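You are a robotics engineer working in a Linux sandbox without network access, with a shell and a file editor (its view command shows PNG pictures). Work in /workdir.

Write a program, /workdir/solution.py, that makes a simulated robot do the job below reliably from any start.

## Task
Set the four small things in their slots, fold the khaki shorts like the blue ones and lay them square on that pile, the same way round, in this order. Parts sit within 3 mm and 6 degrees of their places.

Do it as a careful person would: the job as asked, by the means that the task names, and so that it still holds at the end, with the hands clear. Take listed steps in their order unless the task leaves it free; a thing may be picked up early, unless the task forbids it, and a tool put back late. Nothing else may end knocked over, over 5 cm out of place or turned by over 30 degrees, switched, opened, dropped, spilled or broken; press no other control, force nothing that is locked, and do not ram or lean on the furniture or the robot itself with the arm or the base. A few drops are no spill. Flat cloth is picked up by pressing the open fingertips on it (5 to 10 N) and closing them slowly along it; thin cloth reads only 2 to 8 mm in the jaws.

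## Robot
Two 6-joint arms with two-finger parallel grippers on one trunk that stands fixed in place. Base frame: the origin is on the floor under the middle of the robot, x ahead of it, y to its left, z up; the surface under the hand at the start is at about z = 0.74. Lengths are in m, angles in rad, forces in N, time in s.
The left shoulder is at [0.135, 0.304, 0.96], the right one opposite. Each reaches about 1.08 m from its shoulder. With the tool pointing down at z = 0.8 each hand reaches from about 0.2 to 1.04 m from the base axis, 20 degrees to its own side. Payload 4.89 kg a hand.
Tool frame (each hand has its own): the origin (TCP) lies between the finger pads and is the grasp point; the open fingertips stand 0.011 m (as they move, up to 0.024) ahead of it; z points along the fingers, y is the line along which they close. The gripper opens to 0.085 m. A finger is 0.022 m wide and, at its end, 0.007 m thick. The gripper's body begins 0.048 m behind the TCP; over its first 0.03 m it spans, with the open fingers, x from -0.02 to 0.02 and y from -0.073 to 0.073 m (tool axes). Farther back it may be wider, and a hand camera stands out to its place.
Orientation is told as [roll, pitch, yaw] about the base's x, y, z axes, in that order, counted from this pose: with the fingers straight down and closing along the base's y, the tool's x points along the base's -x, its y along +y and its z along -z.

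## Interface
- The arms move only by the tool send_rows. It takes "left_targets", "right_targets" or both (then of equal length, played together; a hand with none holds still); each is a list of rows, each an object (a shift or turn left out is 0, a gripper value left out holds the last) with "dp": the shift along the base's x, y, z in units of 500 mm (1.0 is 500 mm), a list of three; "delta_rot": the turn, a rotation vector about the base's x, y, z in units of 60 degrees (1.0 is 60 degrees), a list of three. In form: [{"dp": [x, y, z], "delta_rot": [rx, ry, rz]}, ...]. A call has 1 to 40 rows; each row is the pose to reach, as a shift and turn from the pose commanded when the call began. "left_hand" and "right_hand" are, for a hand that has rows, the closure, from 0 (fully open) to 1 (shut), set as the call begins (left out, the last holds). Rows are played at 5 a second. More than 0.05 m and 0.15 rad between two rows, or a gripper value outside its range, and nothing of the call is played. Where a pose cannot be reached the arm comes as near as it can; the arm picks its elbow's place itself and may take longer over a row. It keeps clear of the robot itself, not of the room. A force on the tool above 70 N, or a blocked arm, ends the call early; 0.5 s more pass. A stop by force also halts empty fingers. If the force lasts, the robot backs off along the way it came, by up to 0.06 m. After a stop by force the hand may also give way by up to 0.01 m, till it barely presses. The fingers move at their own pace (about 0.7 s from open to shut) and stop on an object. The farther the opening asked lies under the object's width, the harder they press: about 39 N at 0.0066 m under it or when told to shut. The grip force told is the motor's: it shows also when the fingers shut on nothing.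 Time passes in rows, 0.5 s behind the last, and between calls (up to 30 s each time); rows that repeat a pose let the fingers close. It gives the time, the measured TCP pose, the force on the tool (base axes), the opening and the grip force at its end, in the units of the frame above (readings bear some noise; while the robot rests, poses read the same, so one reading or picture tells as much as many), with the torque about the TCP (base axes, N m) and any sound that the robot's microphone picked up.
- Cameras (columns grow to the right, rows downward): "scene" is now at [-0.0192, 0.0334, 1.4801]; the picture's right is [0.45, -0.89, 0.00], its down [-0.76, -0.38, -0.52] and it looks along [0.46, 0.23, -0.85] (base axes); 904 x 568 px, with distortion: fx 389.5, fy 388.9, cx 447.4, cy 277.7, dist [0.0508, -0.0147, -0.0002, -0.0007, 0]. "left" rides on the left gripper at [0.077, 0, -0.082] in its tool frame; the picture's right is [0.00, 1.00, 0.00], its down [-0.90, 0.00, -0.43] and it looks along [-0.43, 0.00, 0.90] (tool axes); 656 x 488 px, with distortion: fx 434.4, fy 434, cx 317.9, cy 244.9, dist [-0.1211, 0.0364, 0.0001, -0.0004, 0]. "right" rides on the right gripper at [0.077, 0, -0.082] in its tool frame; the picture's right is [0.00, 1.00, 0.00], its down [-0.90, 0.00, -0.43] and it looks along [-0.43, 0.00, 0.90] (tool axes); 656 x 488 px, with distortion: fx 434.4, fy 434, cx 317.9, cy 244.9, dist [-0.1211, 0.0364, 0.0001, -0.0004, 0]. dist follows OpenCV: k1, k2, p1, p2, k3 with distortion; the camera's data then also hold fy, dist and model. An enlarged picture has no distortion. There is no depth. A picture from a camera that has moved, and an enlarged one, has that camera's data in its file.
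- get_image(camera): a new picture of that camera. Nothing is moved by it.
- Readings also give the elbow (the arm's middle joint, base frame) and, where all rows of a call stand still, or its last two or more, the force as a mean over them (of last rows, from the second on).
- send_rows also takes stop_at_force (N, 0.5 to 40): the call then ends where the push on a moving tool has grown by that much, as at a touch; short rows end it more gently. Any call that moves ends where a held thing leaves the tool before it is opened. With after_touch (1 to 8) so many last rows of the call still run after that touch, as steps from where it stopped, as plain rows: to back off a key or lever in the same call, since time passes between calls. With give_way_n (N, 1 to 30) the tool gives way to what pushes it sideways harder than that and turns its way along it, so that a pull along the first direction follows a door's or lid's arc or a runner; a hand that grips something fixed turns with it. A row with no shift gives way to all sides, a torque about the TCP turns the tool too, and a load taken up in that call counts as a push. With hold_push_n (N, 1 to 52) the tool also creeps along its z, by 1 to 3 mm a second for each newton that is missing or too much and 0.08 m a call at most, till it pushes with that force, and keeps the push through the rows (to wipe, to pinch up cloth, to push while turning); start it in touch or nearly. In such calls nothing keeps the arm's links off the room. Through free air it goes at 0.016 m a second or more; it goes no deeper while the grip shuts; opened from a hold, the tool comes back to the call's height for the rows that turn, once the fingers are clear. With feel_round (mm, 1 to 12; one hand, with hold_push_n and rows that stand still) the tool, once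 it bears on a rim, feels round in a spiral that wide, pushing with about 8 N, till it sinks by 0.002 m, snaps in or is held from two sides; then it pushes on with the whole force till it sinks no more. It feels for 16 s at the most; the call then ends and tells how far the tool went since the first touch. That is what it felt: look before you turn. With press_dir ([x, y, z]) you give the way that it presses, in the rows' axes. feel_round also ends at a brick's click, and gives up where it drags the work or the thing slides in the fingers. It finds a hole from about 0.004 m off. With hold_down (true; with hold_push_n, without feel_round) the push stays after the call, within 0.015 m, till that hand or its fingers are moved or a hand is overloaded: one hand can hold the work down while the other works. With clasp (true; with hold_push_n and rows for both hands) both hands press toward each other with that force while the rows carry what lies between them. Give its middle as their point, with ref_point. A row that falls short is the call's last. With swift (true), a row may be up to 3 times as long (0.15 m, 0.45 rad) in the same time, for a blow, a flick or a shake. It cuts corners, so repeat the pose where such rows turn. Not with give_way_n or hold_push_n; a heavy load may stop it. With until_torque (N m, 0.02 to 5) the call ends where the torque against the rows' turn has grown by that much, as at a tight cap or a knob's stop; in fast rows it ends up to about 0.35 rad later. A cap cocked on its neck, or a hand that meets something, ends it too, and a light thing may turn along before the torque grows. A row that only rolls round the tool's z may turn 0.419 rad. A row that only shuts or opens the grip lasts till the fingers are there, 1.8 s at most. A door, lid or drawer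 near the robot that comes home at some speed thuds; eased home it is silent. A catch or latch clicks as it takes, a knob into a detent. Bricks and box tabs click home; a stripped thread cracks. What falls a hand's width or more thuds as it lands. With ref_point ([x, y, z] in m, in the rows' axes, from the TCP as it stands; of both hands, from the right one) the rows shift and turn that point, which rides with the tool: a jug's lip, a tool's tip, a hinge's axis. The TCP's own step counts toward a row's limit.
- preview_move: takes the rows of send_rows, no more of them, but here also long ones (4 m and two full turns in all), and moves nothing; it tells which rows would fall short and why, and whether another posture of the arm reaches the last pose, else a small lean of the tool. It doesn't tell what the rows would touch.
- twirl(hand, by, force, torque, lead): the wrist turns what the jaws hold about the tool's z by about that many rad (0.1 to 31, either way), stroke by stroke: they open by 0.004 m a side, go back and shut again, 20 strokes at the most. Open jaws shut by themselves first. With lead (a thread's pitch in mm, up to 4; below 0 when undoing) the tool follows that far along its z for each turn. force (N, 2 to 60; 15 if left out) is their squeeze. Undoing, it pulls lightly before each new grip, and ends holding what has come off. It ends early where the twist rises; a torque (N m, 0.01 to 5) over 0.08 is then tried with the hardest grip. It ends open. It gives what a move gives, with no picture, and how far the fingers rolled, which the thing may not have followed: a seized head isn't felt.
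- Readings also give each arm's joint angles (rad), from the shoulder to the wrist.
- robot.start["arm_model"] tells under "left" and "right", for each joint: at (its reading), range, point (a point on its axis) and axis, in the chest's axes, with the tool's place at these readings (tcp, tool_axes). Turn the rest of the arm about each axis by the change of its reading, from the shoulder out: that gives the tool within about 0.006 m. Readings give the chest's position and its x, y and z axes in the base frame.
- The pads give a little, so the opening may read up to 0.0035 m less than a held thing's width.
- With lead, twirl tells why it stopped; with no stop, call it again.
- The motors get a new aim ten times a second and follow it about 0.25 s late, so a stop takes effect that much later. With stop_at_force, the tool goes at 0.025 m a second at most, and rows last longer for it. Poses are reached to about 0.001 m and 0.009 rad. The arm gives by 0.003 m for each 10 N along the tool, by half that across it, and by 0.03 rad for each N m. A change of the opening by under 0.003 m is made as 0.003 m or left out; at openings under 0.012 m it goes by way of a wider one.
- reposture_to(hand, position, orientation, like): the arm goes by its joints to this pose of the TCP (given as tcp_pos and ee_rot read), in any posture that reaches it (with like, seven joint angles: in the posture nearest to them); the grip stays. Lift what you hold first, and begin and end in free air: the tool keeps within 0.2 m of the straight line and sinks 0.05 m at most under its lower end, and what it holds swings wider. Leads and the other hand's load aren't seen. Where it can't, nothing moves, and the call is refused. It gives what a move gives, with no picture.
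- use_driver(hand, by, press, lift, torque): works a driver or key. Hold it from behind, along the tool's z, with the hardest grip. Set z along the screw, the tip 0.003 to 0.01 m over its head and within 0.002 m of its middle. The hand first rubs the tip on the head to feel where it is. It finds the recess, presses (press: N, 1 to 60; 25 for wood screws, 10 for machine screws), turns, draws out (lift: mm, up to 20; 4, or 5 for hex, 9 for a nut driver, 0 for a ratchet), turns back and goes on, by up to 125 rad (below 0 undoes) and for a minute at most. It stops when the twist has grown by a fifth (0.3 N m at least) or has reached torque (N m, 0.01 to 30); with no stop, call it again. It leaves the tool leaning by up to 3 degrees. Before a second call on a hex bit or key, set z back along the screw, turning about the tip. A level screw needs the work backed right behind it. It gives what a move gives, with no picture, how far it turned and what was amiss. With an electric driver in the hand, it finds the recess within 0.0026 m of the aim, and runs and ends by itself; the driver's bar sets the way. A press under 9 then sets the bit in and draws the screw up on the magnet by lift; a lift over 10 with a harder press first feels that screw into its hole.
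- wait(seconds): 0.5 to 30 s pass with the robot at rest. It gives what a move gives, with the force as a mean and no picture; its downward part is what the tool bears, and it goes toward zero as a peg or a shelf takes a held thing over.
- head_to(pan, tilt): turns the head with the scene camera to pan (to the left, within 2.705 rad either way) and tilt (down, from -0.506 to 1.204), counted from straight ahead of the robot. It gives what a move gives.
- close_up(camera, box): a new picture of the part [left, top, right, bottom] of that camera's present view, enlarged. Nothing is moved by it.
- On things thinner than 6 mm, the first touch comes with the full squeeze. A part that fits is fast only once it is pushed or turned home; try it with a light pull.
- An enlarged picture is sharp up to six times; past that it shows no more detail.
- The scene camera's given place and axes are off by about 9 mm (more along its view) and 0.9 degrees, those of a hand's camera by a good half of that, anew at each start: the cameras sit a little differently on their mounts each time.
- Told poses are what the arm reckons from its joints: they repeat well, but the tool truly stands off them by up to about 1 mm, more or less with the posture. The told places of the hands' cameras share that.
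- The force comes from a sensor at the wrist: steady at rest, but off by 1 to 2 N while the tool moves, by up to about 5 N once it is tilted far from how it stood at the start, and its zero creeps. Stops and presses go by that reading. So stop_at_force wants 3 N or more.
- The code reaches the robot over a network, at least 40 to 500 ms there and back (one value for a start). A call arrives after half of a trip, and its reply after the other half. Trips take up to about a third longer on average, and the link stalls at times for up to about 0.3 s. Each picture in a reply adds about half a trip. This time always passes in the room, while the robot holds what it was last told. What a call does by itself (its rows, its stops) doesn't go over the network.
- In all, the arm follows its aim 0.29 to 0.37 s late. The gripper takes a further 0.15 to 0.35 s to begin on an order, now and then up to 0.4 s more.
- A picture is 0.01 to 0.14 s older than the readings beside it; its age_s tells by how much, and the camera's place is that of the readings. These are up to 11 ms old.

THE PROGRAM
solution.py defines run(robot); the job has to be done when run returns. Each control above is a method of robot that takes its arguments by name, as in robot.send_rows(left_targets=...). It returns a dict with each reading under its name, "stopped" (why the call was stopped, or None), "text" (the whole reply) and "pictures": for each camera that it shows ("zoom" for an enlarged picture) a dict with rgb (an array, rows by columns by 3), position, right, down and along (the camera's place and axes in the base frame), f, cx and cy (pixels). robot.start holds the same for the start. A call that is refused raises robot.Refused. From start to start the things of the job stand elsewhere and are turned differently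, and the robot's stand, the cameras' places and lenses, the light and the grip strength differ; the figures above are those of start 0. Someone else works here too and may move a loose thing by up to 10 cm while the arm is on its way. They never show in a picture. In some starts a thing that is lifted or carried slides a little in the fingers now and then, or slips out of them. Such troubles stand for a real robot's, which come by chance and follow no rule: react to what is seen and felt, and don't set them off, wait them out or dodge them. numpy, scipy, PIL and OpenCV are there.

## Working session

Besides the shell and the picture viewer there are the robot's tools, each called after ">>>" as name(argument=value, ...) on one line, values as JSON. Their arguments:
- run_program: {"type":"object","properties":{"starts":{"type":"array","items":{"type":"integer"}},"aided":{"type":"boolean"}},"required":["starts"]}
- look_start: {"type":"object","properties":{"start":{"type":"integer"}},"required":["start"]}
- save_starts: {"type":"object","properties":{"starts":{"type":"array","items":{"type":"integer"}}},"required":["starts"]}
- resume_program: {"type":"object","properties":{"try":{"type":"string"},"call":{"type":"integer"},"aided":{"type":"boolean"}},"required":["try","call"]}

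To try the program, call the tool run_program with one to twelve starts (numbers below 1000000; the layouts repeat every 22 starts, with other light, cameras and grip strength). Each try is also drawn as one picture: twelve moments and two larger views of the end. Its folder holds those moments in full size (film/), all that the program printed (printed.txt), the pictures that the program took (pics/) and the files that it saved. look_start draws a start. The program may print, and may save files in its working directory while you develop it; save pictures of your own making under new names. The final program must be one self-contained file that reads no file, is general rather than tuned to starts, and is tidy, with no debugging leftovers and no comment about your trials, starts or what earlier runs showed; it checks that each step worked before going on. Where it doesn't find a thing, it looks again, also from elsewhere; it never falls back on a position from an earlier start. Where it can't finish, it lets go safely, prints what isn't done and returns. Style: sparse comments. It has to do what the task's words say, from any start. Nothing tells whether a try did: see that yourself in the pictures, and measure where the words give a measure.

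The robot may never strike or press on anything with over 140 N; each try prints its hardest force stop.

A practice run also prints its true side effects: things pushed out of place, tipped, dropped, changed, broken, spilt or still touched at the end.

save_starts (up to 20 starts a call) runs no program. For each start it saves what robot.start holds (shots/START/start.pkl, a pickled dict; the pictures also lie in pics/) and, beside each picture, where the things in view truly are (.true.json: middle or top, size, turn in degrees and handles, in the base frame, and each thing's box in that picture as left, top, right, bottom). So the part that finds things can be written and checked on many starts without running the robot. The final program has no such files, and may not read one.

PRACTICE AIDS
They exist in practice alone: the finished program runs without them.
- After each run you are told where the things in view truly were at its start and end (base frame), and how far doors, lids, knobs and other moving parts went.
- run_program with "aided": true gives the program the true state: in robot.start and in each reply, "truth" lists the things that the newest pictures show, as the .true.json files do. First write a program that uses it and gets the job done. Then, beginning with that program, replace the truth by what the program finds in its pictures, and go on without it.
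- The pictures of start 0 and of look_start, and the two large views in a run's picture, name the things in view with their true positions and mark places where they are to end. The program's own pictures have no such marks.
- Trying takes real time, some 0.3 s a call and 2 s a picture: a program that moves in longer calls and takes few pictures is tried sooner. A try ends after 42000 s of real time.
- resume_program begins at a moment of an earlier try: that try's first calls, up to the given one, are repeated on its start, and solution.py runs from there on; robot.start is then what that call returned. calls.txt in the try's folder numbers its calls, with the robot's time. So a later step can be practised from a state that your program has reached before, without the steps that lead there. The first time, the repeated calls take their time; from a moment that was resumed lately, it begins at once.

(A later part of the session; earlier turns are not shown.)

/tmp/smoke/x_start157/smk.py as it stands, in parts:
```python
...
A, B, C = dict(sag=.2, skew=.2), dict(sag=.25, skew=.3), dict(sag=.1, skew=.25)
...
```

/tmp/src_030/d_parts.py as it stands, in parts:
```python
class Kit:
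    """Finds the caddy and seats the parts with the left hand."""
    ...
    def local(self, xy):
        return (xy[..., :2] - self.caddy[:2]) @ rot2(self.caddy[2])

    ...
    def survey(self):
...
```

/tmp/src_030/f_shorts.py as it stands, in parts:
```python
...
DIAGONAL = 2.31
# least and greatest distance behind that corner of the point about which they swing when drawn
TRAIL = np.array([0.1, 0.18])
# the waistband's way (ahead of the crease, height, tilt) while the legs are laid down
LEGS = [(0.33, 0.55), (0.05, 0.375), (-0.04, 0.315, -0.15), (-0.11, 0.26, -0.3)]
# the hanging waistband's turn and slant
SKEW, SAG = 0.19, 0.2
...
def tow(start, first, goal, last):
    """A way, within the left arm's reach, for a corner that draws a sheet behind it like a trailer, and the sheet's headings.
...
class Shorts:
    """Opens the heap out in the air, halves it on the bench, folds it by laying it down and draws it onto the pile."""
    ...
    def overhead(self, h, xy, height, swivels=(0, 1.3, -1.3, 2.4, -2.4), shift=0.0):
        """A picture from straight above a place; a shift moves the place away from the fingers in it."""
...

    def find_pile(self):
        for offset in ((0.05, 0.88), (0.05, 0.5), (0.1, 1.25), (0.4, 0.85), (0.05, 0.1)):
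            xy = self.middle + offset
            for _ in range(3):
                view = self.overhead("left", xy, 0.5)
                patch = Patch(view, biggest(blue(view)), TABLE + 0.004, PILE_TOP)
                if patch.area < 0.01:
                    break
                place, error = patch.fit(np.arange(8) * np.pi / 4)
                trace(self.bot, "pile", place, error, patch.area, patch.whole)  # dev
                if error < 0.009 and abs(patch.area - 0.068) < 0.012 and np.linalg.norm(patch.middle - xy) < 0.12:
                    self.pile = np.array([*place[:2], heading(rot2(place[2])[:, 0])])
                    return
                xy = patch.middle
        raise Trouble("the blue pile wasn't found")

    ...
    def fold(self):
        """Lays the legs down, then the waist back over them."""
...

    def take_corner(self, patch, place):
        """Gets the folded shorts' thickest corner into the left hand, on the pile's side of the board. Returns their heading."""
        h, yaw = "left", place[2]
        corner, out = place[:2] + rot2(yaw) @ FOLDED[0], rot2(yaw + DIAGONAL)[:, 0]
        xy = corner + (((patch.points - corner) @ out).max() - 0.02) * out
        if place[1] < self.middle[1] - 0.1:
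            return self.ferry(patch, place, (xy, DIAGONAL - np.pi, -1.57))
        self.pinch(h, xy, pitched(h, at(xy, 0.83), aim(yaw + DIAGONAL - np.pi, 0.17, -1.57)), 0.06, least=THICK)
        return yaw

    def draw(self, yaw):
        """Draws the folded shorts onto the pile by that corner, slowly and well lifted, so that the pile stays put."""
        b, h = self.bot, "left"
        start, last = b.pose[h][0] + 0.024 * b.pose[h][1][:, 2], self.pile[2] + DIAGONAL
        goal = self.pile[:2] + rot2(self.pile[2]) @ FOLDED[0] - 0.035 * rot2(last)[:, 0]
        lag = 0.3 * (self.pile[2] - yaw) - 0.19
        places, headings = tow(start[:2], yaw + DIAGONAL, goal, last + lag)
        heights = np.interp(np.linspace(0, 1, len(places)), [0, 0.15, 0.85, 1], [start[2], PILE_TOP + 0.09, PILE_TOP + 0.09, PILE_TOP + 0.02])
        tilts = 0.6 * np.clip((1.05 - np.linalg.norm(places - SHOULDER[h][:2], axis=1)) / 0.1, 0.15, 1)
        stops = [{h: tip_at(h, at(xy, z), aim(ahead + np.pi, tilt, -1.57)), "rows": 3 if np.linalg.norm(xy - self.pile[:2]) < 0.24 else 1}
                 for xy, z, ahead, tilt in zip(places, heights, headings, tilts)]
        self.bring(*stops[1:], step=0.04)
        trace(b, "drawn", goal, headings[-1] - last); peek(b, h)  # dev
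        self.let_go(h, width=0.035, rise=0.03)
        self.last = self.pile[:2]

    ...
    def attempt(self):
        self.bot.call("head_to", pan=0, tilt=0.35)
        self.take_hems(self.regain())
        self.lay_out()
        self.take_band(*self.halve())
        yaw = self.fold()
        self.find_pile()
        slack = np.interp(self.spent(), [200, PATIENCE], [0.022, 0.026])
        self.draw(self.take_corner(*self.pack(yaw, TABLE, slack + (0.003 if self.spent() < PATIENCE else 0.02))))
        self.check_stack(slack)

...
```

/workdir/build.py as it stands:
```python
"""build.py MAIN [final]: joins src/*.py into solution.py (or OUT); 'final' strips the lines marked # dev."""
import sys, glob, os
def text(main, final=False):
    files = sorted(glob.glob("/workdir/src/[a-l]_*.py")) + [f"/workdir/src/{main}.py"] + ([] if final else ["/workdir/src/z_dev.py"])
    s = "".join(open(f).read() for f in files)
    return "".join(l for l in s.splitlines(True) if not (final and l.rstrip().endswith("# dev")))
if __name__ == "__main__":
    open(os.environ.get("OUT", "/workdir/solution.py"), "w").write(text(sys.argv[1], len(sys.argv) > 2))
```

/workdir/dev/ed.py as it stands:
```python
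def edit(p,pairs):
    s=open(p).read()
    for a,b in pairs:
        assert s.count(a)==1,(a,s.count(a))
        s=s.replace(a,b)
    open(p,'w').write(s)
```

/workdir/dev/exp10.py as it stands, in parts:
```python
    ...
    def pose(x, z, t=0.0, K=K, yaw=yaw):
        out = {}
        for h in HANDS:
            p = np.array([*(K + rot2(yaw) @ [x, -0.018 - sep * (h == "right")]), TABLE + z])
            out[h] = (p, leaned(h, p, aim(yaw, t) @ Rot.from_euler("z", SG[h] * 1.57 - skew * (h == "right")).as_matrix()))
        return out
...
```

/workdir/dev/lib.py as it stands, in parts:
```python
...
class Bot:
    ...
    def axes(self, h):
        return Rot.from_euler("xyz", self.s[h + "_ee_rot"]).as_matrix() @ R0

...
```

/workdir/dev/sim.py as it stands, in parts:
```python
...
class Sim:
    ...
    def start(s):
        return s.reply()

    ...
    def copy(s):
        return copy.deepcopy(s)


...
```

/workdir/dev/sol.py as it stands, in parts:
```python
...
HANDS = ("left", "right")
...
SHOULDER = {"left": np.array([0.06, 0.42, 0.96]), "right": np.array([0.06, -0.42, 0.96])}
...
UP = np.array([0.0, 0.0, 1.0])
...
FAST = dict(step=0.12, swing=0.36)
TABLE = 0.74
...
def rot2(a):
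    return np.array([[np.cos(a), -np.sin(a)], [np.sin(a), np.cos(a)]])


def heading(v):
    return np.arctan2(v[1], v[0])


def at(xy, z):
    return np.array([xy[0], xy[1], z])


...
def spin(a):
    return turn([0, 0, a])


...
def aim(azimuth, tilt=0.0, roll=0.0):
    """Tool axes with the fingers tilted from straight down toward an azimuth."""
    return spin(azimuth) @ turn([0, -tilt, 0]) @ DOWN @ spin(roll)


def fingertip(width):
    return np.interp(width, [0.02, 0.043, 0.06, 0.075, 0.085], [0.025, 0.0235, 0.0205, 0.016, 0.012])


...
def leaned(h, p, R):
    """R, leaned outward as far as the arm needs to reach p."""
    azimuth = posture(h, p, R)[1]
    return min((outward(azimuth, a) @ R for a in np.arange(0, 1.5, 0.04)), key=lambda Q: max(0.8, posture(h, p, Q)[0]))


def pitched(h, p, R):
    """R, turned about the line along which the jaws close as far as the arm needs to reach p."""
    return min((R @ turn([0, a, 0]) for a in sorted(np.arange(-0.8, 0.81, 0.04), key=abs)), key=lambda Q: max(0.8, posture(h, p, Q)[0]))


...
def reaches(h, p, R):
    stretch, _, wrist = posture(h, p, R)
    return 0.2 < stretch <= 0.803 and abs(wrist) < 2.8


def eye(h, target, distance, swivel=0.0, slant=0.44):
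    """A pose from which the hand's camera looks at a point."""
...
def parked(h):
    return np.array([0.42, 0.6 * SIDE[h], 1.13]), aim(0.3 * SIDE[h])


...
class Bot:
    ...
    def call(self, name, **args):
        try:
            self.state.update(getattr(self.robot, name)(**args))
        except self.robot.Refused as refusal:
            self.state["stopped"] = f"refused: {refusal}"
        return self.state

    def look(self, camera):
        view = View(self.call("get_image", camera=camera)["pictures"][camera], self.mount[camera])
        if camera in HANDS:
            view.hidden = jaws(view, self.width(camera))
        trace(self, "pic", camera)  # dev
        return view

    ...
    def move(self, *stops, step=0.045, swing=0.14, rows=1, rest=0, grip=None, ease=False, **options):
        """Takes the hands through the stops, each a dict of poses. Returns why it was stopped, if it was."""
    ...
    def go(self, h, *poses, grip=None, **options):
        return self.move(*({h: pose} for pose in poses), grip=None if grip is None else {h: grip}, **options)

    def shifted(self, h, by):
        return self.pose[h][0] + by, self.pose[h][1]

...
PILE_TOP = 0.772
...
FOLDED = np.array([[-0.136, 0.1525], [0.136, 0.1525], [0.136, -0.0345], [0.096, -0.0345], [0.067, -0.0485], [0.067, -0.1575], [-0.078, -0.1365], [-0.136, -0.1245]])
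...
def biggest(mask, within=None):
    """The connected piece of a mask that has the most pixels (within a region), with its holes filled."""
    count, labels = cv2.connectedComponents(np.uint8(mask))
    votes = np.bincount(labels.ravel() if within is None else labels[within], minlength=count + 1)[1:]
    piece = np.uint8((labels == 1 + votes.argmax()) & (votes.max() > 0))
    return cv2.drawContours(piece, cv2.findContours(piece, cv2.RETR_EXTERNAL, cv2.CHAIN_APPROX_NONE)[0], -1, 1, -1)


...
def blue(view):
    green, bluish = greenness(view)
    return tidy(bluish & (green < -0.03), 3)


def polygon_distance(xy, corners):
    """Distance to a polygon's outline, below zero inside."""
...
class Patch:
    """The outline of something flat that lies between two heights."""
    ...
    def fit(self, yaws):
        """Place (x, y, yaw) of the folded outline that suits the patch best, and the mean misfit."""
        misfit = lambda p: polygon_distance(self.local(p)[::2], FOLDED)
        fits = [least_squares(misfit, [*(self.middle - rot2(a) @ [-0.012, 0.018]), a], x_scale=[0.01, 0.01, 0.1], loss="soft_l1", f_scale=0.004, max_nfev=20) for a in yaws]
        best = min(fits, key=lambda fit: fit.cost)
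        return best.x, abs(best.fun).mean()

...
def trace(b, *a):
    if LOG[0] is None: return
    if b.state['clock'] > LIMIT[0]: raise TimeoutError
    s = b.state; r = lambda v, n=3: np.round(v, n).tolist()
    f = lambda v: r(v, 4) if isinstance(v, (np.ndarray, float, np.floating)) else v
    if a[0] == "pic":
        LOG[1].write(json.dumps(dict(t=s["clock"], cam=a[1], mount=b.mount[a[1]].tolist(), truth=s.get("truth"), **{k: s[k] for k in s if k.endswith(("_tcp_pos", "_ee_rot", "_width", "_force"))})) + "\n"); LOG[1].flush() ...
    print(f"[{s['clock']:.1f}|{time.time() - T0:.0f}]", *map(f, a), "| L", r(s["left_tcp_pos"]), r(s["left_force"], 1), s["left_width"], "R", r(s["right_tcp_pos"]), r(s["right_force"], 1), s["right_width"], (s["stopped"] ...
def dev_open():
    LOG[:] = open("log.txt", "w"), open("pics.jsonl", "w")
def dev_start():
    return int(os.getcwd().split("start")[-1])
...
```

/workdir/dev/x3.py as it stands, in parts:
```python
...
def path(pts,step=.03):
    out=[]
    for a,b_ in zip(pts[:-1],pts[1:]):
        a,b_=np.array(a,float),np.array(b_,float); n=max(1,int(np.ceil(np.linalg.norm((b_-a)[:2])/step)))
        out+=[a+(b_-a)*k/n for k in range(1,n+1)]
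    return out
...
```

```bash
cd /workdir; python3 - <<'E'
import sys; sys.path.insert(0,"dev")
from ed import edit
edit("src/f_shorts.py",[
('''    def find_pile(self):
        for offset in''','''    def blues(self, xy):
        view = self.overhead("left", xy, 0.5)
        return Patch(view, biggest(blue(view)), TABLE + 0.004, PILE_TOP)

    def find_pile(self):
        for offset in'''),
('''                view = self.overhead("left", xy, 0.5)
                patch = Patch(view, biggest(blue(view)), TABLE + 0.004, PILE_TOP)
                if patch.area < 0.01:''','''                patch = self.blues(xy)
                if patch.area < 0.01:'''),
('''    def take_corner(self, patch, place):''','''    def slide(self, start, end):
        """Slides the pile's top from one place (x, y, yaw) to another under the open fingertips."""
        b, h = self.bot, "left"
        far = max(start[:2], end[:2], key=lambda xy: np.linalg.norm(xy - SHOULDER[h][:2]))
        R = pitched(h, at(far, 0.87), aim(heading(far - SHOULDER[h][:2])))

        def over(place, height):
            Q = spin(place[2] - (start[2] + end[2]) / 2) @ R
            return at(place[:2], PILE_TOP + height) - fingertip(0.085) * Q[:, 2], Q
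        b.go(h, over(start, 0.08), over(start, 0.025), grip=0.085, rest=1, **FAST)
        if b.go(h, over(start, -0.01), stop_at_force=4):
            p, Q = over(end, 0)
            b.go(h, b.pose[h], (at(p, b.pose[h][0][2]), Q), rows=4, rest=2, step=0.008, hold_push_n=8, press_dir=[0, 0, -1])
        b.go(h, b.shifted(h, 0.07 * UP))

    def restore_pile(self):
        """Puts the pile's top back if an earlier attempt has dragged it along."""
        for _ in range(3):
            patch = self.blues(self.pile[:2])
            astray = polygon_distance(patch.local(self.pile), FOLDED) if 0.055 < patch.area < 0.13 else np.zeros(1)
            if (astray > 0.015).sum() < 20:
                return
            patch.points = patch.points[astray > 0.006]
            place, error = patch.fit([self.pile[2]])
            trace(self.bot, "astray", place - self.pile, error, patch.area)  # dev
            if error < 0.006:
                self.slide(place, self.pile)

    def take_corner(self, patch, place):'''),
('''        lag = 0.3 * (self.pile[2] - yaw) - 0.19
        places, headings = tow(start[:2], yaw + DIAGONAL, goal, last + lag)''','''        places, headings = tow(start[:2], yaw + DIAGONAL, goal, last + LAG)'''),
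('[0, 0.15, 0.85, 1]','[0, 0.15, 0.9, 1]'),
('"rows": 3 if np.linalg.norm(xy - self.pile[:2]) < 0.24 else 1','"rows": 4 if np.linalg.norm(xy - self.pile[:2]) < 0.24 else 1'),
('''TRAIL = np.array([0.1, 0.18])
''','''TRAIL = np.array([0.1, 0.18])
# how far their heading stays behind that of such a trailer
LAG = 0.06
'''),
('''        yaw = self.fold()
        self.find_pile()''','''        yaw = self.fold()
        if self.pile is not None:
            self.restore_pile()
        self.find_pile()'''),
])
E
cat > src/m_slide.py <<'E'


def slabs(b):
    T = sorted([t for t in b.state.get("truth") or [] if "folded" in t["name"]], key=lambda t: -t.get("middle", t.get("centre"))[2])
    return [np.round(np.r_[1000 * np.array(t.get("middle", t.get("centre")))[:2], t.get("turn", t.get("yaw"))]).astype(int).tolist() for t in T]


def run(robot):
    dev_open()
    b = Bot(robot)
    kit = Kit(b); kit.survey()
    s = Shorts(b, kit)
    b.go("right", parked("right"), grip=0.085, **FAST)
    s.find_pile(); first = s.pile.copy(); print("first", slabs(b))
    s.restore_pile()
    s.slide(s.pile, s.pile + {173: [-0.065, 0.053, 0.16], 169: [-0.04, 0.035, 0.1], 180: [-0.06, 0.05, -0.1]}.get(dev_start(), [-0.025, 0.02, 0.06]))
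    s.blues(s.pile[:2]); print("moved", slabs(b))
    s.restore_pile(); print("back", slabs(b))
    s.find_pile(); print(s.pile - first)
    print(*[l.split("| L")[0] for l in open("log.txt") if "astray" in l or "] pile" in l or "STOP" in l or "ASTRAY" in l], sep="\n")
E
python3 build.py m_slide; grep -n "def survey" -A28 src/d_parts.py | cut -c1-200
```

```text
23:    def survey(self):
24-        b = self.bot
25-        b.move({h: parked(h) for h in HANDS}, grip={h: 0.085 for h in HANDS}, **FAST)
26-        for pan, tilt in ((0.15, 0.85), (-0.3, 0.9), (0.5, 0.8), (0.0, 0.55), (0.0, 1.15)):
27-            b.call("head_to", pan=pan, tilt=tilt)
28-            self.caddy, score = find_caddy(b.look("scene"), [0.7, 0.1], (0.55, 0.6), np.arange(-np.pi, np.pi, 0.12), 0.003)
29-            if score > 0.62 and self.calibrate("left"):
30-                self.find_edge()
31-                for h in HANDS:
32-                    b.go(h, b.shifted(h, 0.05 * UP), parked(h), **FAST)
33-                    if h == "left":
34-                        self.calibrate("right")
35-                return
36-        raise Trouble("the caddy wasn't found")
37-
38-    def caddy_in(self, view):
39-        place, score = find_caddy(view, self.caddy, (0.15, 0.17), self.caddy[2] + np.arange(-0.12, 0.13, 0.03), 0.0012)
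40-        return slot_edges(view, place) if score > 0.6 else {}
41-
42-    def calibrate(self, h):
43-        """Measures how the hand's camera sits on its mount, from views of the empty slots."""
44-        b, shots = self.bot, []
45-        for offset, distance, swivel, slant in (((0, 0), 0.24, -1.2, 0.35), ((0, 0), 0.24, 1.2, 0.35), ((0.03, 0), 0.36, 0, 0.1), ((-0.14, 0), 0.4, 0.4 * SIDE[h], 0)):
46-            b.go(h, eye(h, self.world(offset, RIM), distance, swivel, slant), **FAST)
47-            view = b.look(h)
48-            edges = self.caddy_in(view)
49-            if edges:
50-                shots.append((view, edges))
51-        if len(shots) < 3:
```

>>> run_program(starts=[173,169,180,176], aided=true)

```text
start 173: the program ran to its end; ended at 87 s after 53 calls; force stops 0; side effects: none; picture: runs/031_start173/film.png
truly, at the start (base frame, m): sorting magnet middle [0.409, 0.02, 0.762], turned -78.0 degrees; yellow chalk middle [0.405, 0.184, 0.761], turned -21.0 degrees; insulating tape middle [0.359, 0.108, 0.761], turned 62.0 degrees; rubbing stone middle [0.315, 0.2, 0.76], turned 52.0 degrees; khaki work shorts middle [0.381, -0.189, 0.775], its own corners (two of the hem, then the upper outer ends) [[0.373, -0.238, 0.741], [0.493, -0.216, 0.741], [0.49, -0.108, 0.744], [0.34, -0.1, 0.743]], the middle of its top edge [0.451, -0.159, 0.741], 18% lying open; slotted caddy middle [0.523, 0.08, 0.759], turned -90.0 degrees; small board middle [0.445, 0.08, 0.746], turned -90.0 degrees
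truly, at the end (base frame, m): sorting magnet middle [0.409, 0.02, 0.762], turned -78.0 degrees; yellow chalk middle [0.405, 0.184, 0.761], turned -21.0 degrees; insulating tape middle [0.359, 0.108, 0.761], turned 62.0 degrees; rubbing stone middle [0.315, 0.2, 0.76], turned 52.0 degrees; khaki work shorts middle [0.381, -0.189, 0.775], its own corners (two of the hem, then the upper outer ends) [[0.373, -0.238, 0.741], [0.493, -0.216, 0.741], [0.49, -0.108, 0.744], [0.34, -0.1, 0.743]], the middle of its top edge [0.451, -0.159, 0.741], 18% lying open; folded work shorts middle [0.503, 0.945, 0.764], turned -97.0 degrees; folded work shorts middle [0.497, 0.952, 0.748], turned -99.0 degrees
first [[517, 928, -100], [513, 937, -102]]
moved [[490, 957, -94], [481, 960, -96]]
back [[503, 945, -97], [497, 952, -99]]
[-0.01311543  0.01600598  0.05141275]
[35.4|83] pile [0.5174, 0.9304, -0.1917] 0.0033 0.0694 False 
[53.0|137] astray [-0.0228, 0.0233, 0.112] 0.0006 0.0695 
[64.0|173] astray [-0.01, 0.0135, 0.0577] 0.0007 0.0694 
[72.9|210] STOPPED stopped in row 2 (left hand): the held thing left the tool; the commanded pose is now the measured one 
[74.6|216] astray [-0.0099, 0.0135, 0.0557] 0.0007 0.0693 
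[86.4|259] pile [0.5043, 0.9464, -0.1403] 0.0032 0.069 False

start 169: the program ran to its end; ended at 56 s after 37 calls; force stops 0; side effects: none; picture: runs/031_start169/film.png
truly, at the start (base frame, m): sorting magnet middle [0.755, 0.127, 0.762], turned -84.0 degrees; yellow chalk middle [0.809, 0.13, 0.761], turned -98.0 degrees; insulating tape middle [0.709, 0.031, 0.761], turned -36.0 degrees; rubbing stone middle [0.667, 0.145, 0.752], turned -85.0 degrees; khaki work shorts middle [0.798, -0.177, 0.775], its own corners (two of the hem, then the upper outer ends) [[0.783, -0.225, 0.741], [0.905, -0.221, 0.741], [0.917, -0.113, 0.744], [0.77, -0.084, 0.743]], the middle of its top edge [0.871, -0.158, 0.741], 17% lying open; small board middle [0.845, 0.08, 0.746], turned -90.0 degrees; slotted caddy middle [0.923, 0.08, 0.759], turned -90.0 degrees
truly, at the end (base frame, m): sorting magnet middle [0.755, 0.127, 0.762], turned -84.0 degrees; yellow chalk middle [0.809, 0.13, 0.761], turned -98.0 degrees; insulating tape middle [0.709, 0.031, 0.761], turned -36.0 degrees; rubbing stone middle [0.667, 0.145, 0.752], turned -85.0 degrees; khaki work shorts middle [0.798, -0.177, 0.775], its own corners (two of the hem, then the upper outer ends) [[0.783, -0.225, 0.741], [0.905, -0.221, 0.741], [0.917, -0.113, 0.744], [0.77, -0.084, 0.743]], the middle of its top edge [0.871, -0.158, 0.741], 17% lying open; folded work shorts middle [0.941, 0.935, 0.764], turned -108.0 degrees; folded work shorts middle [0.943, 0.948, 0.748], turned -110.0 degrees
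first [[942, 934, -107], [944, 947, -110]]
moved [[941, 935, -108], [943, 948, -110]]
back [[941, 935, -108], [943, 948, -110]]
[-0.00127985  0.00080676 -0.00080721]
[36.9|83] pile [0.9394, 0.9357, 5.9684] 0.0037 0.0689 True 
[55.6|131] pile [0.9381, 0.9365, -0.3156] 0.0037 0.0689 True

start 180: the program ran to its end; ended at 57 s after 37 calls; force stops 0; side effects: none; picture: runs/031_start180/film.png
truly, at the start (base frame, m): sorting magnet middle [0.652, 0.243, 0.758], turned -126.0 degrees; yellow chalk middle [0.624, 0.159, 0.749], turned 99.0 degrees; insulating tape middle [0.683, 0.085, 0.761], turned -90.0 degrees; rubbing stone middle [0.753, 0.25, 0.759], turned 154.0 degrees; khaki work shorts middle [0.789, -0.128, 0.775], its own corners (two of the hem, then the upper outer ends) [[0.78, -0.177, 0.741], [0.901, -0.158, 0.741], [0.899, -0.049, 0.744], [0.749, -0.039, 0.743]], the middle of its top edge [0.859, -0.1, 0.741], 18% lying open; small board middle [0.795, 0.13, 0.746], turned -90.0 degrees; slotted caddy middle [0.873, 0.13, 0.759], turned -90.0 degrees
truly, at the end (base frame, m): sorting magnet middle [0.652, 0.243, 0.758], turned -126.0 degrees; yellow chalk middle [0.624, 0.159, 0.749], turned 99.0 degrees; insulating tape middle [0.683, 0.085, 0.761], turned -90.0 degrees; rubbing stone middle [0.753, 0.25, 0.759], turned 154.0 degrees; khaki work shorts middle [0.789, -0.128, 0.775], its own corners (two of the hem, then the upper outer ends) [[0.78, -0.177, 0.741], [0.901, -0.158, 0.741], [0.899, -0.049, 0.744], [0.749, -0.039, 0.743]], the middle of its top edge [0.859, -0.1, 0.741], 18% lying open; folded work shorts middle [0.926, 0.988, 0.764], turned -103.0 degrees; folded work shorts middle [0.925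, 0.999, 0.748], turned -106.0 degrees
first [[929, 987, -103], [927, 997, -106]]
moved [[926, 988, -103], [925, 999, -106]]
back [[926, 988, -103], [925, 999, -106]]
[-0.00380975  0.00110295 -0.01260596]
[37.5|90] pile [0.9281, 0.9883, -0.2252] 0.0035 0.0687 False 
[56.7|149] pile [0.9243, 0.9894, 6.0454] 0.0039 0.0685 False

start 176: the program ran to its end; ended at 45 s after 37 calls; force stops 0; side effects: none; picture: runs/031_start176/film.png
truly, at the start (base frame, m): sorting magnet middle [0.279, -0.094, 0.757], turned -13.0 degrees; yellow chalk middle [0.361, 0.138, 0.761], turned 65.0 degrees; insulating tape middle [0.283, -0.015, 0.761], turned -90.0 degrees; rubbing stone middle [0.353, -0.047, 0.762], turned 94.0 degrees; khaki work shorts middle [0.359, 0.504, 0.775], its own corners (two of the hem, then the upper outer ends) [[0.407, 0.49, 0.741], [0.4, 0.611, 0.741], [0.291, 0.62, 0.744], [0.267, 0.472, 0.743]], the middle of its top edge [0.338, 0.576, 0.741], 17% lying open; slotted caddy middle [0.473, 0.03, 0.759], turned -90.0 degrees; small board middle [0.395, 0.03, 0.746], turned -90.0 degrees
truly, at the end (base frame, m): sorting magnet middle [0.279, -0.094, 0.757], turned -13.0 degrees; yellow chalk middle [0.361, 0.138, 0.761], turned 65.0 degrees; insulating tape middle [0.283, -0.015, 0.761], turned -90.0 degrees; rubbing stone middle [0.353, -0.047, 0.762], turned 94.0 degrees; khaki work shorts middle [0.359, 0.504, 0.775], its own corners (two of the hem, then the upper outer ends) [[0.407, 0.49, 0.741], [0.4, 0.611, 0.741], [0.291, 0.62, 0.744], [0.267, 0.472, 0.743]], the middle of its top edge [0.338, 0.576, 0.741], 17% lying open; folded work shorts middle [0.438, 0.887, 0.764], turned -86.0 degrees;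 folded work shorts middle [0.431, 0.886, 0.748], turned -89.0 degrees
first [[440, 884, -86], [433, 884, -89]]
moved [[438, 887, -86], [431, 886, -89]]
back [[438, 887, -86], [431, 886, -89]]
[-0.00161742  0.00238663 -0.00344841]
[31.9|73] pile [0.4391, 0.8879, 0.04] 0.0036 0.0689 True 
[45.2|110] pile [0.4375, 0.8903, 6.3197] 0.0034 0.0692 True
```

```bash
cd /workdir; python3 - <<'E'
s=open("src/f_shorts.py").read()
i=s.index("    def slide(self, start, end):"); j=s.index("    def take_corner(self")
s=s[:i]+'''    def nudge(self, edge, way, length, width, z=TABLE + 0.015):
        """Pushes one of the pile's edges from a length before a point up to that point."""
        b, h = self.bot, "left"
        start = edge - (length + 0.035) * way
        far = at(max(start, edge, key=lambda xy: np.linalg.norm(xy - SHOULDER[h][:2])), 0.86)
        R = pitched(h, far, aim(heading(way))) if width else leaned(h, far, aim(heading(far - SHOULDER[h])))
        tips = lambda xy, z: (at(xy, z) - fingertip(width) * R[:, 2], R)
        ahead = 0.011 + max(0, (PILE_TOP - z) * (R[:2, 2] @ way) / R[2, 2])
        b.go(h, tips(start, PILE_TOP + 0.1), tips(start, PILE_TOP + 0.02), grip=width, rest=1, **FAST)
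        if not b.go(h, tips(start, z), stop_at_force=6):
            b.go(h, tips(edge - ahead * way, z), step=0.01)
        b.go(h, b.shifted(h, at(-0.015 * way, 0.005)), b.shifted(h, at(-0.015 * way, 0.08)))

    def restore_pile(self):
        """Pushes the pile back into its old outline if an earlier attempt has dragged it along."""
        axes, (x, y) = rot2(self.pile[2]), FOLDED[0]
        for _ in range(2):
            patch = self.blues(self.pile[:2])
            xy = patch.local(self.pile) if 0.055 < patch.area < 0.13 else FOLDED
            back, left = x - xy[:, 0].min(), xy[:, 1].max() - y
            trace(self.bot, "astray", back, left, patch.area)  # dev
            if max(back, left) < 0.02:
                return
            self.nudge(self.pile[:2] + axes @ [-0.012 - 0.8 * back, y], -axes[:, 1], left, 0)
            self.nudge(self.pile[:2] + axes @ [x, 0.018], axes[:, 0], back, 0.085)

'''+s[j:]
open("src/f_shorts.py","w").write(s)
s=open("src/m_slide.py").read()
i=s.index("    s.restore_pile()\n    s.slide"); j=s.index("    s.blues(s.pile[:2]); print")
s=s[:i]+'''    A = rot2(s.pile[2]); z = 0.764 if dev_start() != 176 else 0.755
    s.nudge(s.pile[:2] + A @ [-0.0, -0.09], A[:, 1], 0.07, 0, z)
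    if s.pile[0] < 0.8: s.nudge(s.pile[:2] + A @ [0.08, 0.115], -A[:, 0], 0.07, 0, z)
    else: s.nudge(s.pile[:2] + A @ [0.03, -0.05], -A[:, 0], 0.07, 0, z)
'''+s[j:]
open("src/m_slide.py","w").write(s)
E
python3 build.py m_slide; python3 -c "import solution"
```

```text
(no output)
```

>>> run_program(starts=[173,169,180,176], aided=true)

```text
start 173: the program ran to its end; ended at 102 s after 57 calls; force stops 0; side effects: none; picture: runs/032_start173/film.png
truly, at the start (base frame, m): sorting magnet middle [0.409, 0.02, 0.762], turned -78.0 degrees; yellow chalk middle [0.405, 0.184, 0.761], turned -21.0 degrees; insulating tape middle [0.359, 0.108, 0.761], turned 62.0 degrees; rubbing stone middle [0.315, 0.2, 0.76], turned 52.0 degrees; khaki work shorts middle [0.381, -0.189, 0.775], its own corners (two of the hem, then the upper outer ends) [[0.373, -0.238, 0.741], [0.493, -0.216, 0.741], [0.49, -0.108, 0.744], [0.34, -0.1, 0.743]], the middle of its top edge [0.451, -0.159, 0.741], 18% lying open; slotted caddy middle [0.523, 0.08, 0.759], turned -90.0 degrees; small board middle [0.445, 0.08, 0.746], turned -90.0 degrees
truly, at the end (base frame, m): sorting magnet middle [0.409, 0.02, 0.762], turned -78.0 degrees; yellow chalk middle [0.405, 0.184, 0.761], turned -21.0 degrees; insulating tape middle [0.359, 0.108, 0.761], turned 62.0 degrees; rubbing stone middle [0.315, 0.2, 0.76], turned 52.0 degrees; khaki work shorts middle [0.381, -0.189, 0.775], its own corners (two of the hem, then the upper outer ends) [[0.373, -0.238, 0.741], [0.493, -0.216, 0.741], [0.49, -0.108, 0.744], [0.34, -0.1, 0.743]], the middle of its top edge [0.451, -0.159, 0.741], 18% lying open; folded work shorts middle [0.513, 0.906, 0.764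], turned -100.0 degrees; folded work shorts middle [0.47, 0.93, 0.748], turned -97.0 degrees
first [[517, 928, -100], [513, 937, -102]]
moved [[479, 988, -93], [479, 986, -97]]
back [[513, 906, -100], [470, 930, -97]]
[-0.01686695 -0.01106645  0.04128447]
[38.3|79] pile [0.5169, 0.9299, -0.1908] 0.0033 0.0694 False 
[61.4|146] astray 0.0575 0.0625 0.0724 
[83.2|216] astray 0.0288 -0.0032 0.079 
[101.9|274] pile [0.5, 0.9188, -0.1495] 0.0069 0.0792 True

start 169: the program ran to its end; ended at 105 s after 68 calls; force stops 0; side effects: shorts pile was pushed out of place; picture: runs/032_start169/film.png
truly, at the start (base frame, m): sorting magnet middle [0.755, 0.127, 0.762], turned -84.0 degrees; yellow chalk middle [0.809, 0.13, 0.761], turned -98.0 degrees; insulating tape middle [0.709, 0.031, 0.761], turned -36.0 degrees; rubbing stone middle [0.667, 0.145, 0.752], turned -85.0 degrees; khaki work shorts middle [0.798, -0.177, 0.775], its own corners (two of the hem, then the upper outer ends) [[0.783, -0.225, 0.741], [0.905, -0.221, 0.741], [0.917, -0.113, 0.744], [0.77, -0.084, 0.743]], the middle of its top edge [0.871, -0.158, 0.741], 17% lying open; small board middle [0.845, 0.08, 0.746], turned -90.0 degrees; slotted caddy middle [0.923, 0.08, 0.759], turned -90.0 degrees
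truly, at the end (base frame, m): sorting magnet middle [0.755, 0.127, 0.762], turned -84.0 degrees; yellow chalk middle [0.809, 0.13, 0.761], turned -98.0 degrees; insulating tape middle [0.709, 0.031, 0.761], turned -36.0 degrees; rubbing stone middle [0.667, 0.145, 0.752], turned -85.0 degrees; khaki work shorts middle [0.798, -0.177, 0.775], its own corners (two of the hem, then the upper outer ends) [[0.783, -0.225, 0.741], [0.905, -0.221, 0.741], [0.917, -0.113, 0.744], [0.77, -0.084, 0.743]], the middle of its top edge [0.871, -0.158, 0.741], 17% lying open; folded work shorts middle [0.959, 0.99, 0.764], turned -107.0 degrees; folded work shorts middle [0.945, 0.947, 0.748], turned -110.0 degrees; towel middle [0.873, 1.251, 0.76], its own corners [[0.802, 1.293, 0.741], [0.76, 1.198, 0.756], [1.017, 1.209, 0.741], [0.969, 1.339, 0.741]], 27% lying open
first [[942, 934, -107], [944, 947, -110]]
moved [[959, 990, -107], [945, 947, -110]]
back [[959, 990, -107], [945, 947, -110]]
[0.01888345 0.05119324 0.01425354]
[36.3|77] pile [0.9383, 0.9357, -0.3146] 0.0038 0.0688 True 
[56.3|133] astray -0.0025 0.0581 0.0794 
[73.0|166] astray -0.0019 0.0566 0.0811 
[89.5|197] pile [0.9487, 0.9735, -0.3449] 0.0118 0.0807 True 
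[91.4|200] pile [0.9498, 0.9729, 5.9529] 0.0116 0.0808 True 
[93.0|203] pile [0.9496, 0.9728, 5.9524] 0.0117 0.0809 True 
[95.0|208] pile [0.9447, 0.9419, -0.3455] 0.004 0.0223 False 
[97.1|212] pile [0.9482, 0.9714, -0.3531] 0.0119 0.0812 True 
[99.6|216] pile [0.9492, 0.973, -0.3403] 0.0117 0.0809 True 
[101.8|221] pile [0.966, 0.9866, -0.2936] 0.0006 0.0151 False 
[104.6|226] pile [0.9572, 0.9869, 5.9828] 0.0056 0.0717 False

start 180: the program ran to its end; ended at 106 s after 68 calls; force stops 0; side effects: shorts pile was pushed out of place; picture: runs/032_start180/film.png
truly, at the start (base frame, m): sorting magnet middle [0.652, 0.243, 0.758], turned -126.0 degrees; yellow chalk middle [0.624, 0.159, 0.749], turned 99.0 degrees; insulating tape middle [0.683, 0.085, 0.761], turned -90.0 degrees; rubbing stone middle [0.753, 0.25, 0.759], turned 154.0 degrees; khaki work shorts middle [0.789, -0.128, 0.775], its own corners (two of the hem, then the upper outer ends) [[0.78, -0.177, 0.741], [0.901, -0.158, 0.741], [0.899, -0.049, 0.744], [0.749, -0.039, 0.743]], the middle of its top edge [0.859, -0.1, 0.741], 18% lying open; small board middle [0.795, 0.13, 0.746], turned -90.0 degrees; slotted caddy middle [0.873, 0.13, 0.759], turned -90.0 degrees
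truly, at the end (base frame, m): sorting magnet middle [0.652, 0.243, 0.758], turned -126.0 degrees; yellow chalk middle [0.624, 0.159, 0.749], turned 99.0 degrees; insulating tape middle [0.683, 0.085, 0.761], turned -90.0 degrees; rubbing stone middle [0.753, 0.25, 0.759], turned 154.0 degrees; khaki work shorts middle [0.789, -0.128, 0.775], its own corners (two of the hem, then the upper outer ends) [[0.78, -0.177, 0.741], [0.901, -0.158, 0.741], [0.899, -0.049, 0.744], [0.749, -0.039, 0.743]], the middle of its top edge [0.859, -0.1, 0.741], 18% lying open; folded work shorts middle [0.94, 1.042, 0.764], turned -102.0 degrees; folded work shorts middle [0.928, 1.0, 0.748], turned -105.0 degrees; towel middle [0.823, 1.3, 0.76], its own corners [[0.753, 1.342, 0.741], [0.711, 1.248, 0.756], [0.969, 1.259, 0.741], [0.919, 1.388, 0.741]], 27% lying open
first [[929, 987, -103], [927, 997, -106]]
moved [[941, 1042, -102], [928, 1001, -105]]
back [[940, 1042, -102], [928, 1000, -105]]
[ 0.0116788   0.05115809 -0.00149506]
[37.0|82] pile [0.9284, 0.9882, 6.0583] 0.0035 0.0687 False 
[57.0|139] astray -0.0013 0.055 0.0768 
[74.3|172] astray -0.0015 0.0543 0.0807 
[91.2|203] pile [0.9339, 1.0307, 6.0267] 0.0104 0.0796 False 
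[92.9|207] pile [0.9326, 1.0233, 6.0181] 0.0111 0.0799 True 
[94.7|211] pile [0.9325, 1.0233, 6.0178] 0.0112 0.08 True 
[97.0|216] pile [0.859, 1.0172, 4.3112] 0.0026 0.014 False 
[99.1|220] pile [0.9283, 1.0005, -0.2597] 0.0047 0.0788 False 
[101.0|224] pile [0.9331, 1.0247, 6.0184] 0.0112 0.0801 True 
[103.2|229] pile [0.9691, 1.052, 1.354] 0.0006 0.0165 False 
[105.1|235] pile [0.9401, 1.0393, 6.0568] 0.0056 0.0723 False

start 176: the program crashed; ended at 102 s after 77 calls; force stops 0; side effects: none; picture: runs/032_start176/film.png
truly, at the start (base frame, m): sorting magnet middle [0.279, -0.094, 0.757], turned -13.0 degrees; yellow chalk middle [0.361, 0.138, 0.761], turned 65.0 degrees; insulating tape middle [0.283, -0.015, 0.761], turned -90.0 degrees; rubbing stone middle [0.353, -0.047, 0.762], turned 94.0 degrees; khaki work shorts middle [0.359, 0.504, 0.775], its own corners (two of the hem, then the upper outer ends) [[0.407, 0.49, 0.741], [0.4, 0.611, 0.741], [0.291, 0.62, 0.744], [0.267, 0.472, 0.743]], the middle of its top edge [0.338, 0.576, 0.741], 17% lying open; slotted caddy middle [0.473, 0.03, 0.759], turned -90.0 degrees; small board middle [0.395, 0.03, 0.746], turned -90.0 degrees
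truly, at the end (base frame, m): sorting magnet middle [0.279, -0.094, 0.757], turned -13.0 degrees; yellow chalk middle [0.361, 0.138, 0.761], turned 65.0 degrees; insulating tape middle [0.283, -0.015, 0.761], turned -90.0 degrees; rubbing stone middle [0.353, -0.047, 0.762], turned 94.0 degrees; khaki work shorts middle [0.359, 0.504, 0.775], its own corners (two of the hem, then the upper outer ends) [[0.407, 0.49, 0.741], [0.4, 0.611, 0.741], [0.291, 0.62, 0.744], [0.267, 0.472, 0.743]], the middle of its top edge [0.338, 0.576, 0.741], 17% lying open; slotted caddy middle [0.473, 0.03, 0.759], turned -90.0 degrees; small board middle [0.395, 0.03, 0.746], turned -90.0 degrees
first [[440, 884, -86], [433, 884, -89]]
moved [[388, 931, -80], [392, 927, -83]]
back [[441, 859, -87], [397, 883, -82]]
Traceback (most recent call last):
  File "solution.py", line 1522, in run
    s.find_pile(); print(s.pile - first)
    ~~~~~~~~~~~^^
  File "solution.py", line 1003, in find_pile
    raise Trouble("the blue pile wasn't found")
<run_path>.Trouble: the blue pile wasn't found
```

```bash
cd /workdir; python3 - <<'E'
s=open("src/f_shorts.py").read()
i=s.index("    def nudge(self, edge"); j=s.index("    def take_corner(self")
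s=s[:i]+'''    def nudge(self, edge, inward, by, width, z=TABLE + 0.005):
        """Shifts the pile with the fingertips, by pushing at a point of its edge (all in the pile's axes)."""
        b, h, axes = self.bot, "left", rot2(self.pile[2])
        start, end, way = self.pile[:2] + axes @ edge, self.pile[:2] + axes @ np.add(edge, by), axes @ inward
        before = start - 0.035 * way
        far = at(max(before, end, key=lambda xy: np.linalg.norm(xy - SHOULDER[h][:2])), 0.83)
        R = pitched(h, far, aim(heading(way))) if width else leaned(h, far, aim(heading(far - SHOULDER[h])))
        tips = lambda xy, z: (at(xy, z + 0.011 * abs(R[2, 0])) - fingertip(width) * R[:, 2], R)
        ahead = (0.011 + max(0, (PILE_TOP - z) * (R[:2, 2] @ way) / R[2, 2])) * way
        if not reaches(h, *tips(before, z)):
            return
        b.go(h, tips(before, PILE_TOP + 0.08), tips(before, PILE_TOP + 0.015), grip=width, rest=1, **FAST)
        if not b.go(h, tips(before, z), stop_at_force=6):
            b.go(h, tips(start - ahead, z), tips(end - ahead, z), step=0.01)
        b.go(h, b.shifted(h, at(-0.015 * way, 0.005)), b.shifted(h, at(-0.015 * way, 0.08)))

    def restore_pile(self):
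        """Pushes the pile back into its old outline if an earlier attempt has dragged it along."""
        x, y = FOLDED[0]
        for last in (False, False, False, True):
            patch = self.blues(self.pile[:2])
            if not 0.055 < patch.area < 0.13:
                return self.find_pile()
            xy = patch.local(self.pile)
            back, left = max(x - xy[:, 0].min(), 0), max(xy[:, 1].max() - y, 0)
            trace(self.bot, "astray", back, left, patch.area)  # dev
            if max(back, left) < 0.018 or last:
                self.pile = patch.fit([self.pile[2]])[0]
                return
            if back > 0.5 * left:
                slant = min(left / back, 0.5)
                self.nudge([x - back, 0.01 + left + 0.12 * slant], [1, 0], [back, -slant * back], 0.085)
            else:
                self.nudge([-0.012 - back, y + left], [0, -1], [0, -left], 0)

'''+s[j:]
s=s.replace('''        if self.pile is not None:
            self.restore_pile()
        self.find_pile()''','''        if self.pile is None:
            self.find_pile()
        else:
            self.restore_pile()''')
open("src/f_shorts.py","w").write(s)
s=open("src/m_slide.py").read()
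i=s.index("    A = rot2"); j=s.index("    s.blues(s.pile[:2]); print")
s=s[:i]+'''    z = 0.762 if dev_start() != 176 else 0.745
    if s.pile[0] < 0.8:
        s.nudge([0, -0.15], [0, 1], [0, 0.055], 0, z); s.nudge([0.136, 0.11], [-1, 0], [-0.06, 0], 0, z)
    else:
        s.nudge([0.067, -0.1], [-1, 0], [-0.045, 0.02], 0, z); s.nudge([-0.07, -0.13], [0, 1], [-0.02, 0.04], 0, z)
'''+s[j:]
s=s.replace("s.find_pile(); print(s.pile - first)","print(s.pile - first)")
open("src/m_slide.py","w").write(s)
E
python3 build.py m_slide; python3 -c "import solution"
```

```text
(no output)
```

>>> run_program(starts=[173,169,180,176], aided=true)

```text
start 173: the program ran to its end; ended at 86 s after 49 calls; force stops 0; side effects: none; picture: runs/033_start173/film.png
truly, at the start (base frame, m): sorting magnet middle [0.409, 0.02, 0.762], turned -78.0 degrees; yellow chalk middle [0.405, 0.184, 0.761], turned -21.0 degrees; insulating tape middle [0.359, 0.108, 0.761], turned 62.0 degrees; rubbing stone middle [0.315, 0.2, 0.76], turned 52.0 degrees; khaki work shorts middle [0.381, -0.189, 0.775], its own corners (two of the hem, then the upper outer ends) [[0.373, -0.238, 0.741], [0.493, -0.216, 0.741], [0.49, -0.108, 0.744], [0.34, -0.1, 0.743]], the middle of its top edge [0.451, -0.159, 0.741], 18% lying open; slotted caddy middle [0.523, 0.08, 0.759], turned -90.0 degrees; small board middle [0.445, 0.08, 0.746], turned -90.0 degrees
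truly, at the end (base frame, m): sorting magnet middle [0.409, 0.02, 0.762], turned -78.0 degrees; yellow chalk middle [0.405, 0.184, 0.761], turned -21.0 degrees; insulating tape middle [0.359, 0.108, 0.761], turned 62.0 degrees; rubbing stone middle [0.315, 0.2, 0.76], turned 52.0 degrees; khaki work shorts middle [0.381, -0.189, 0.775], its own corners (two of the hem, then the upper outer ends) [[0.373, -0.238, 0.741], [0.493, -0.216, 0.741], [0.49, -0.108, 0.744], [0.34, -0.1, 0.743]], the middle of its top edge [0.451, -0.159, 0.741], 18% lying open; folded work shorts middle [0.528, 0.923, 0.764], turned -89.0 degrees; folded work shorts middle [0.505, 0.89, 0.748], turned -94.0 degrees
first [[517, 928, -100], [513, 937, -102]]
moved [[477, 976, -88], [476, 917, -93]]
back [[528, 923, -89], [505, 890, -94]]
[ 0.00869468 -0.01466256  0.17127618]
[38.7|90] pile [0.5174, 0.9296, -0.1873] 0.0033 0.0694 False 
[61.8|147] astray 0.0687 0.0589 0.0834 
[73.6|178] astray 0.008 0.0245 0.0753 
[85.4|200] astray 0.0061 0.015 0.0747

start 169: the program ran to its end; ended at 65 s after 43 calls; force stops 0; side effects: none; picture: runs/033_start169/film.png
truly, at the start (base frame, m): sorting magnet middle [0.755, 0.127, 0.762], turned -84.0 degrees; yellow chalk middle [0.809, 0.13, 0.761], turned -98.0 degrees; insulating tape middle [0.709, 0.031, 0.761], turned -36.0 degrees; rubbing stone middle [0.667, 0.145, 0.752], turned -85.0 degrees; khaki work shorts middle [0.798, -0.177, 0.775], its own corners (two of the hem, then the upper outer ends) [[0.783, -0.225, 0.741], [0.905, -0.221, 0.741], [0.917, -0.113, 0.744], [0.77, -0.084, 0.743]], the middle of its top edge [0.871, -0.158, 0.741], 17% lying open; small board middle [0.845, 0.08, 0.746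], turned -90.0 degrees; slotted caddy middle [0.923, 0.08, 0.759], turned -90.0 degrees
truly, at the end (base frame, m): sorting magnet middle [0.755, 0.127, 0.762], turned -84.0 degrees; yellow chalk middle [0.809, 0.13, 0.761], turned -98.0 degrees; insulating tape middle [0.709, 0.031, 0.761], turned -36.0 degrees; rubbing stone middle [0.667, 0.145, 0.752], turned -85.0 degrees; khaki work shorts middle [0.798, -0.177, 0.775], its own corners (two of the hem, then the upper outer ends) [[0.783, -0.225, 0.741], [0.905, -0.221, 0.741], [0.917, -0.113, 0.744], [0.77, -0.084, 0.743]], the middle of its top edge [0.871, -0.158, 0.741], 17% lying open; folded work shorts middle [0.935, 0.987, 0.764], turned -129.0 degrees; folded work shorts middle [0.943, 0.956, 0.748], turned -112.0 degrees
first [[942, 934, -107], [944, 947, -110]]
moved [[935, 987, -129], [943, 956, -112]]
back [[935, 987, -129], [943, 956, -112]]
[-0.00291687  0.03381519 -0.21788389]
[38.0|89] pile [0.9392, 0.9354, -0.3195] 0.0035 0.0692 True 
[59.5|147] astray 0.0498 0.0787 0.0798 
[61.1|150] astray 0.0499 0.0794 0.0798 
[62.6|154] astray 0.0499 0.0787 0.0798 
[64.2|157] astray 0.0496 0.0783 0.0798

start 180: the program ran to its end; ended at 62 s after 43 calls; force stops 0; side effects: none; picture: runs/033_start180/film.png
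truly, at the start (base frame, m): sorting magnet middle [0.652, 0.243, 0.758], turned -126.0 degrees; yellow chalk middle [0.624, 0.159, 0.749], turned 99.0 degrees; insulating tape middle [0.683, 0.085, 0.761], turned -90.0 degrees; rubbing stone middle [0.753, 0.25, 0.759], turned 154.0 degrees; khaki work shorts middle [0.789, -0.128, 0.775], its own corners (two of the hem, then the upper outer ends) [[0.78, -0.177, 0.741], [0.901, -0.158, 0.741], [0.899, -0.049, 0.744], [0.749, -0.039, 0.743]], the middle of its top edge [0.859, -0.1, 0.741], 18% lying open; small board middle [0.795, 0.13, 0.746], turned -90.0 degrees; slotted caddy middle [0.873, 0.13, 0.759], turned -90.0 degrees
truly, at the end (base frame, m): sorting magnet middle [0.652, 0.243, 0.758], turned -126.0 degrees; yellow chalk middle [0.624, 0.159, 0.749], turned 99.0 degrees; insulating tape middle [0.683, 0.085, 0.761], turned -90.0 degrees; rubbing stone middle [0.753, 0.25, 0.759], turned 154.0 degrees; khaki work shorts middle [0.789, -0.128, 0.775], its own corners (two of the hem, then the upper outer ends) [[0.78, -0.177, 0.741], [0.901, -0.158, 0.741], [0.899, -0.049, 0.744], [0.749, -0.039, 0.743]], the middle of its top edge [0.859, -0.1, 0.741], 18% lying open; folded work shorts middle [0.911, 1.045, 0.764], turned -122.0 degrees; folded work shorts middle [0.916, 1.033, 0.748], turned -114.0 degrees
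first [[929, 987, -103], [927, 997, -106]]
moved [[911, 1045, -122], [916, 1033, -114]]
back [[911, 1045, -122], [916, 1033, -114]]
[-0.0181129   0.04791889 -0.26267944]
[35.0|87] pile [0.9279, 0.988, -0.2253] 0.0035 0.0687 False 
[56.5|144] astray 0.0579 0.0727 0.071 
[58.2|147] astray 0.0572 0.0728 0.071 
[59.9|150] astray 0.0573 0.0719 0.071 
[61.6|154] astray 0.058 0.0719 0.071

start 176: the program ran to its end; ended at 64 s after 43 calls; force stops 0; side effects: none; picture: runs/033_start176/film.png
truly, at the start (base frame, m): sorting magnet middle [0.279, -0.094, 0.757], turned -13.0 degrees; yellow chalk middle [0.361, 0.138, 0.761], turned 65.0 degrees; insulating tape middle [0.283, -0.015, 0.761], turned -90.0 degrees; rubbing stone middle [0.353, -0.047, 0.762], turned 94.0 degrees; khaki work shorts middle [0.359, 0.504, 0.775], its own corners (two of the hem, then the upper outer ends) [[0.407, 0.49, 0.741], [0.4, 0.611, 0.741], [0.291, 0.62, 0.744], [0.267, 0.472, 0.743]], the middle of its top edge [0.338, 0.576, 0.741], 17% lying open; slotted caddy middle [0.473, 0.03, 0.759], turned -90.0 degrees; small board middle [0.395, 0.03, 0.746], turned -90.0 degrees
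truly, at the end (base frame, m): sorting magnet middle [0.279, -0.094, 0.757], turned -13.0 degrees; yellow chalk middle [0.361, 0.138, 0.761], turned 65.0 degrees; insulating tape middle [0.283, -0.015, 0.761], turned -90.0 degrees; rubbing stone middle [0.353, -0.047, 0.762], turned 94.0 degrees; khaki work shorts middle [0.359, 0.504, 0.775], its own corners (two of the hem, then the upper outer ends) [[0.407, 0.49, 0.741], [0.4, 0.611, 0.741], [0.291, 0.62, 0.744], [0.267, 0.472, 0.743]], the middle of its top edge [0.338, 0.576, 0.741], 17% lying open; folded work shorts middle [0.442, 0.894, 0.764], turned -86.0 degrees; folded work shorts middle [0.428, 0.893, 0.748], turned -87.0 degrees
first [[440, 884, -86], [433, 884, -89]]
moved [[376, 932, -81], [371, 928, -84]]
back [[442, 894, -86], [428, 893, -87]]
[0.00192691 0.00714397 0.02784906]
[31.9|80] pile [0.4396, 0.8879, 6.3162] 0.0028 0.07 True 
[53.4|138] astray 0.0714 0.0603 0.0702 
[63.6|163] astray 0 0.0104 0.0693
```

```bash
cd /workdir
grep -n "def verify" -A14 src/d_parts.py | cut -c1-200
cat > src/m_probe.py <<'E'


def run(robot):
    dev_open()
    b = Bot(robot)
    b.move({h: parked(h) for h in HANDS}, grip={h: 0.085 for h in HANDS}, **FAST)
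    b.call("head_to", pan=0, tilt=0.35); b.look("scene")
    b.go("left", eye("left", np.array([0.52, 0.93, 0.74]), 0.5, 0, 0), **FAST); b.look("left")
    b.go("left", parked("left"), **FAST)
    if dev_start() == 195: b.call("head_to", pan=0.6, tilt=0.75)
E
python3 build.py m_probe; python3 -c "import solution"
```

```text
247:    def verify(self):
248-        """Looks whether the seated parts are still in their slots; the caddy may have been nudged."""
249-        poses = {name: self.inspect(name, self.slot(name)[0]) or self.inspect(name, self.slot(name)[0], 0.6) for name in sorted(self.done)}
250-        shifts = [pose[0] - self.slot(name)[0] for name, pose in poses.items() if pose]
251-        if len(shifts) > 2:
252-            self.caddy = self.caddy + at(np.median(shifts, 0), 0)
253-        self.done = {name for name, pose in poses.items() if pose and self.seated(name, *pose)}
```

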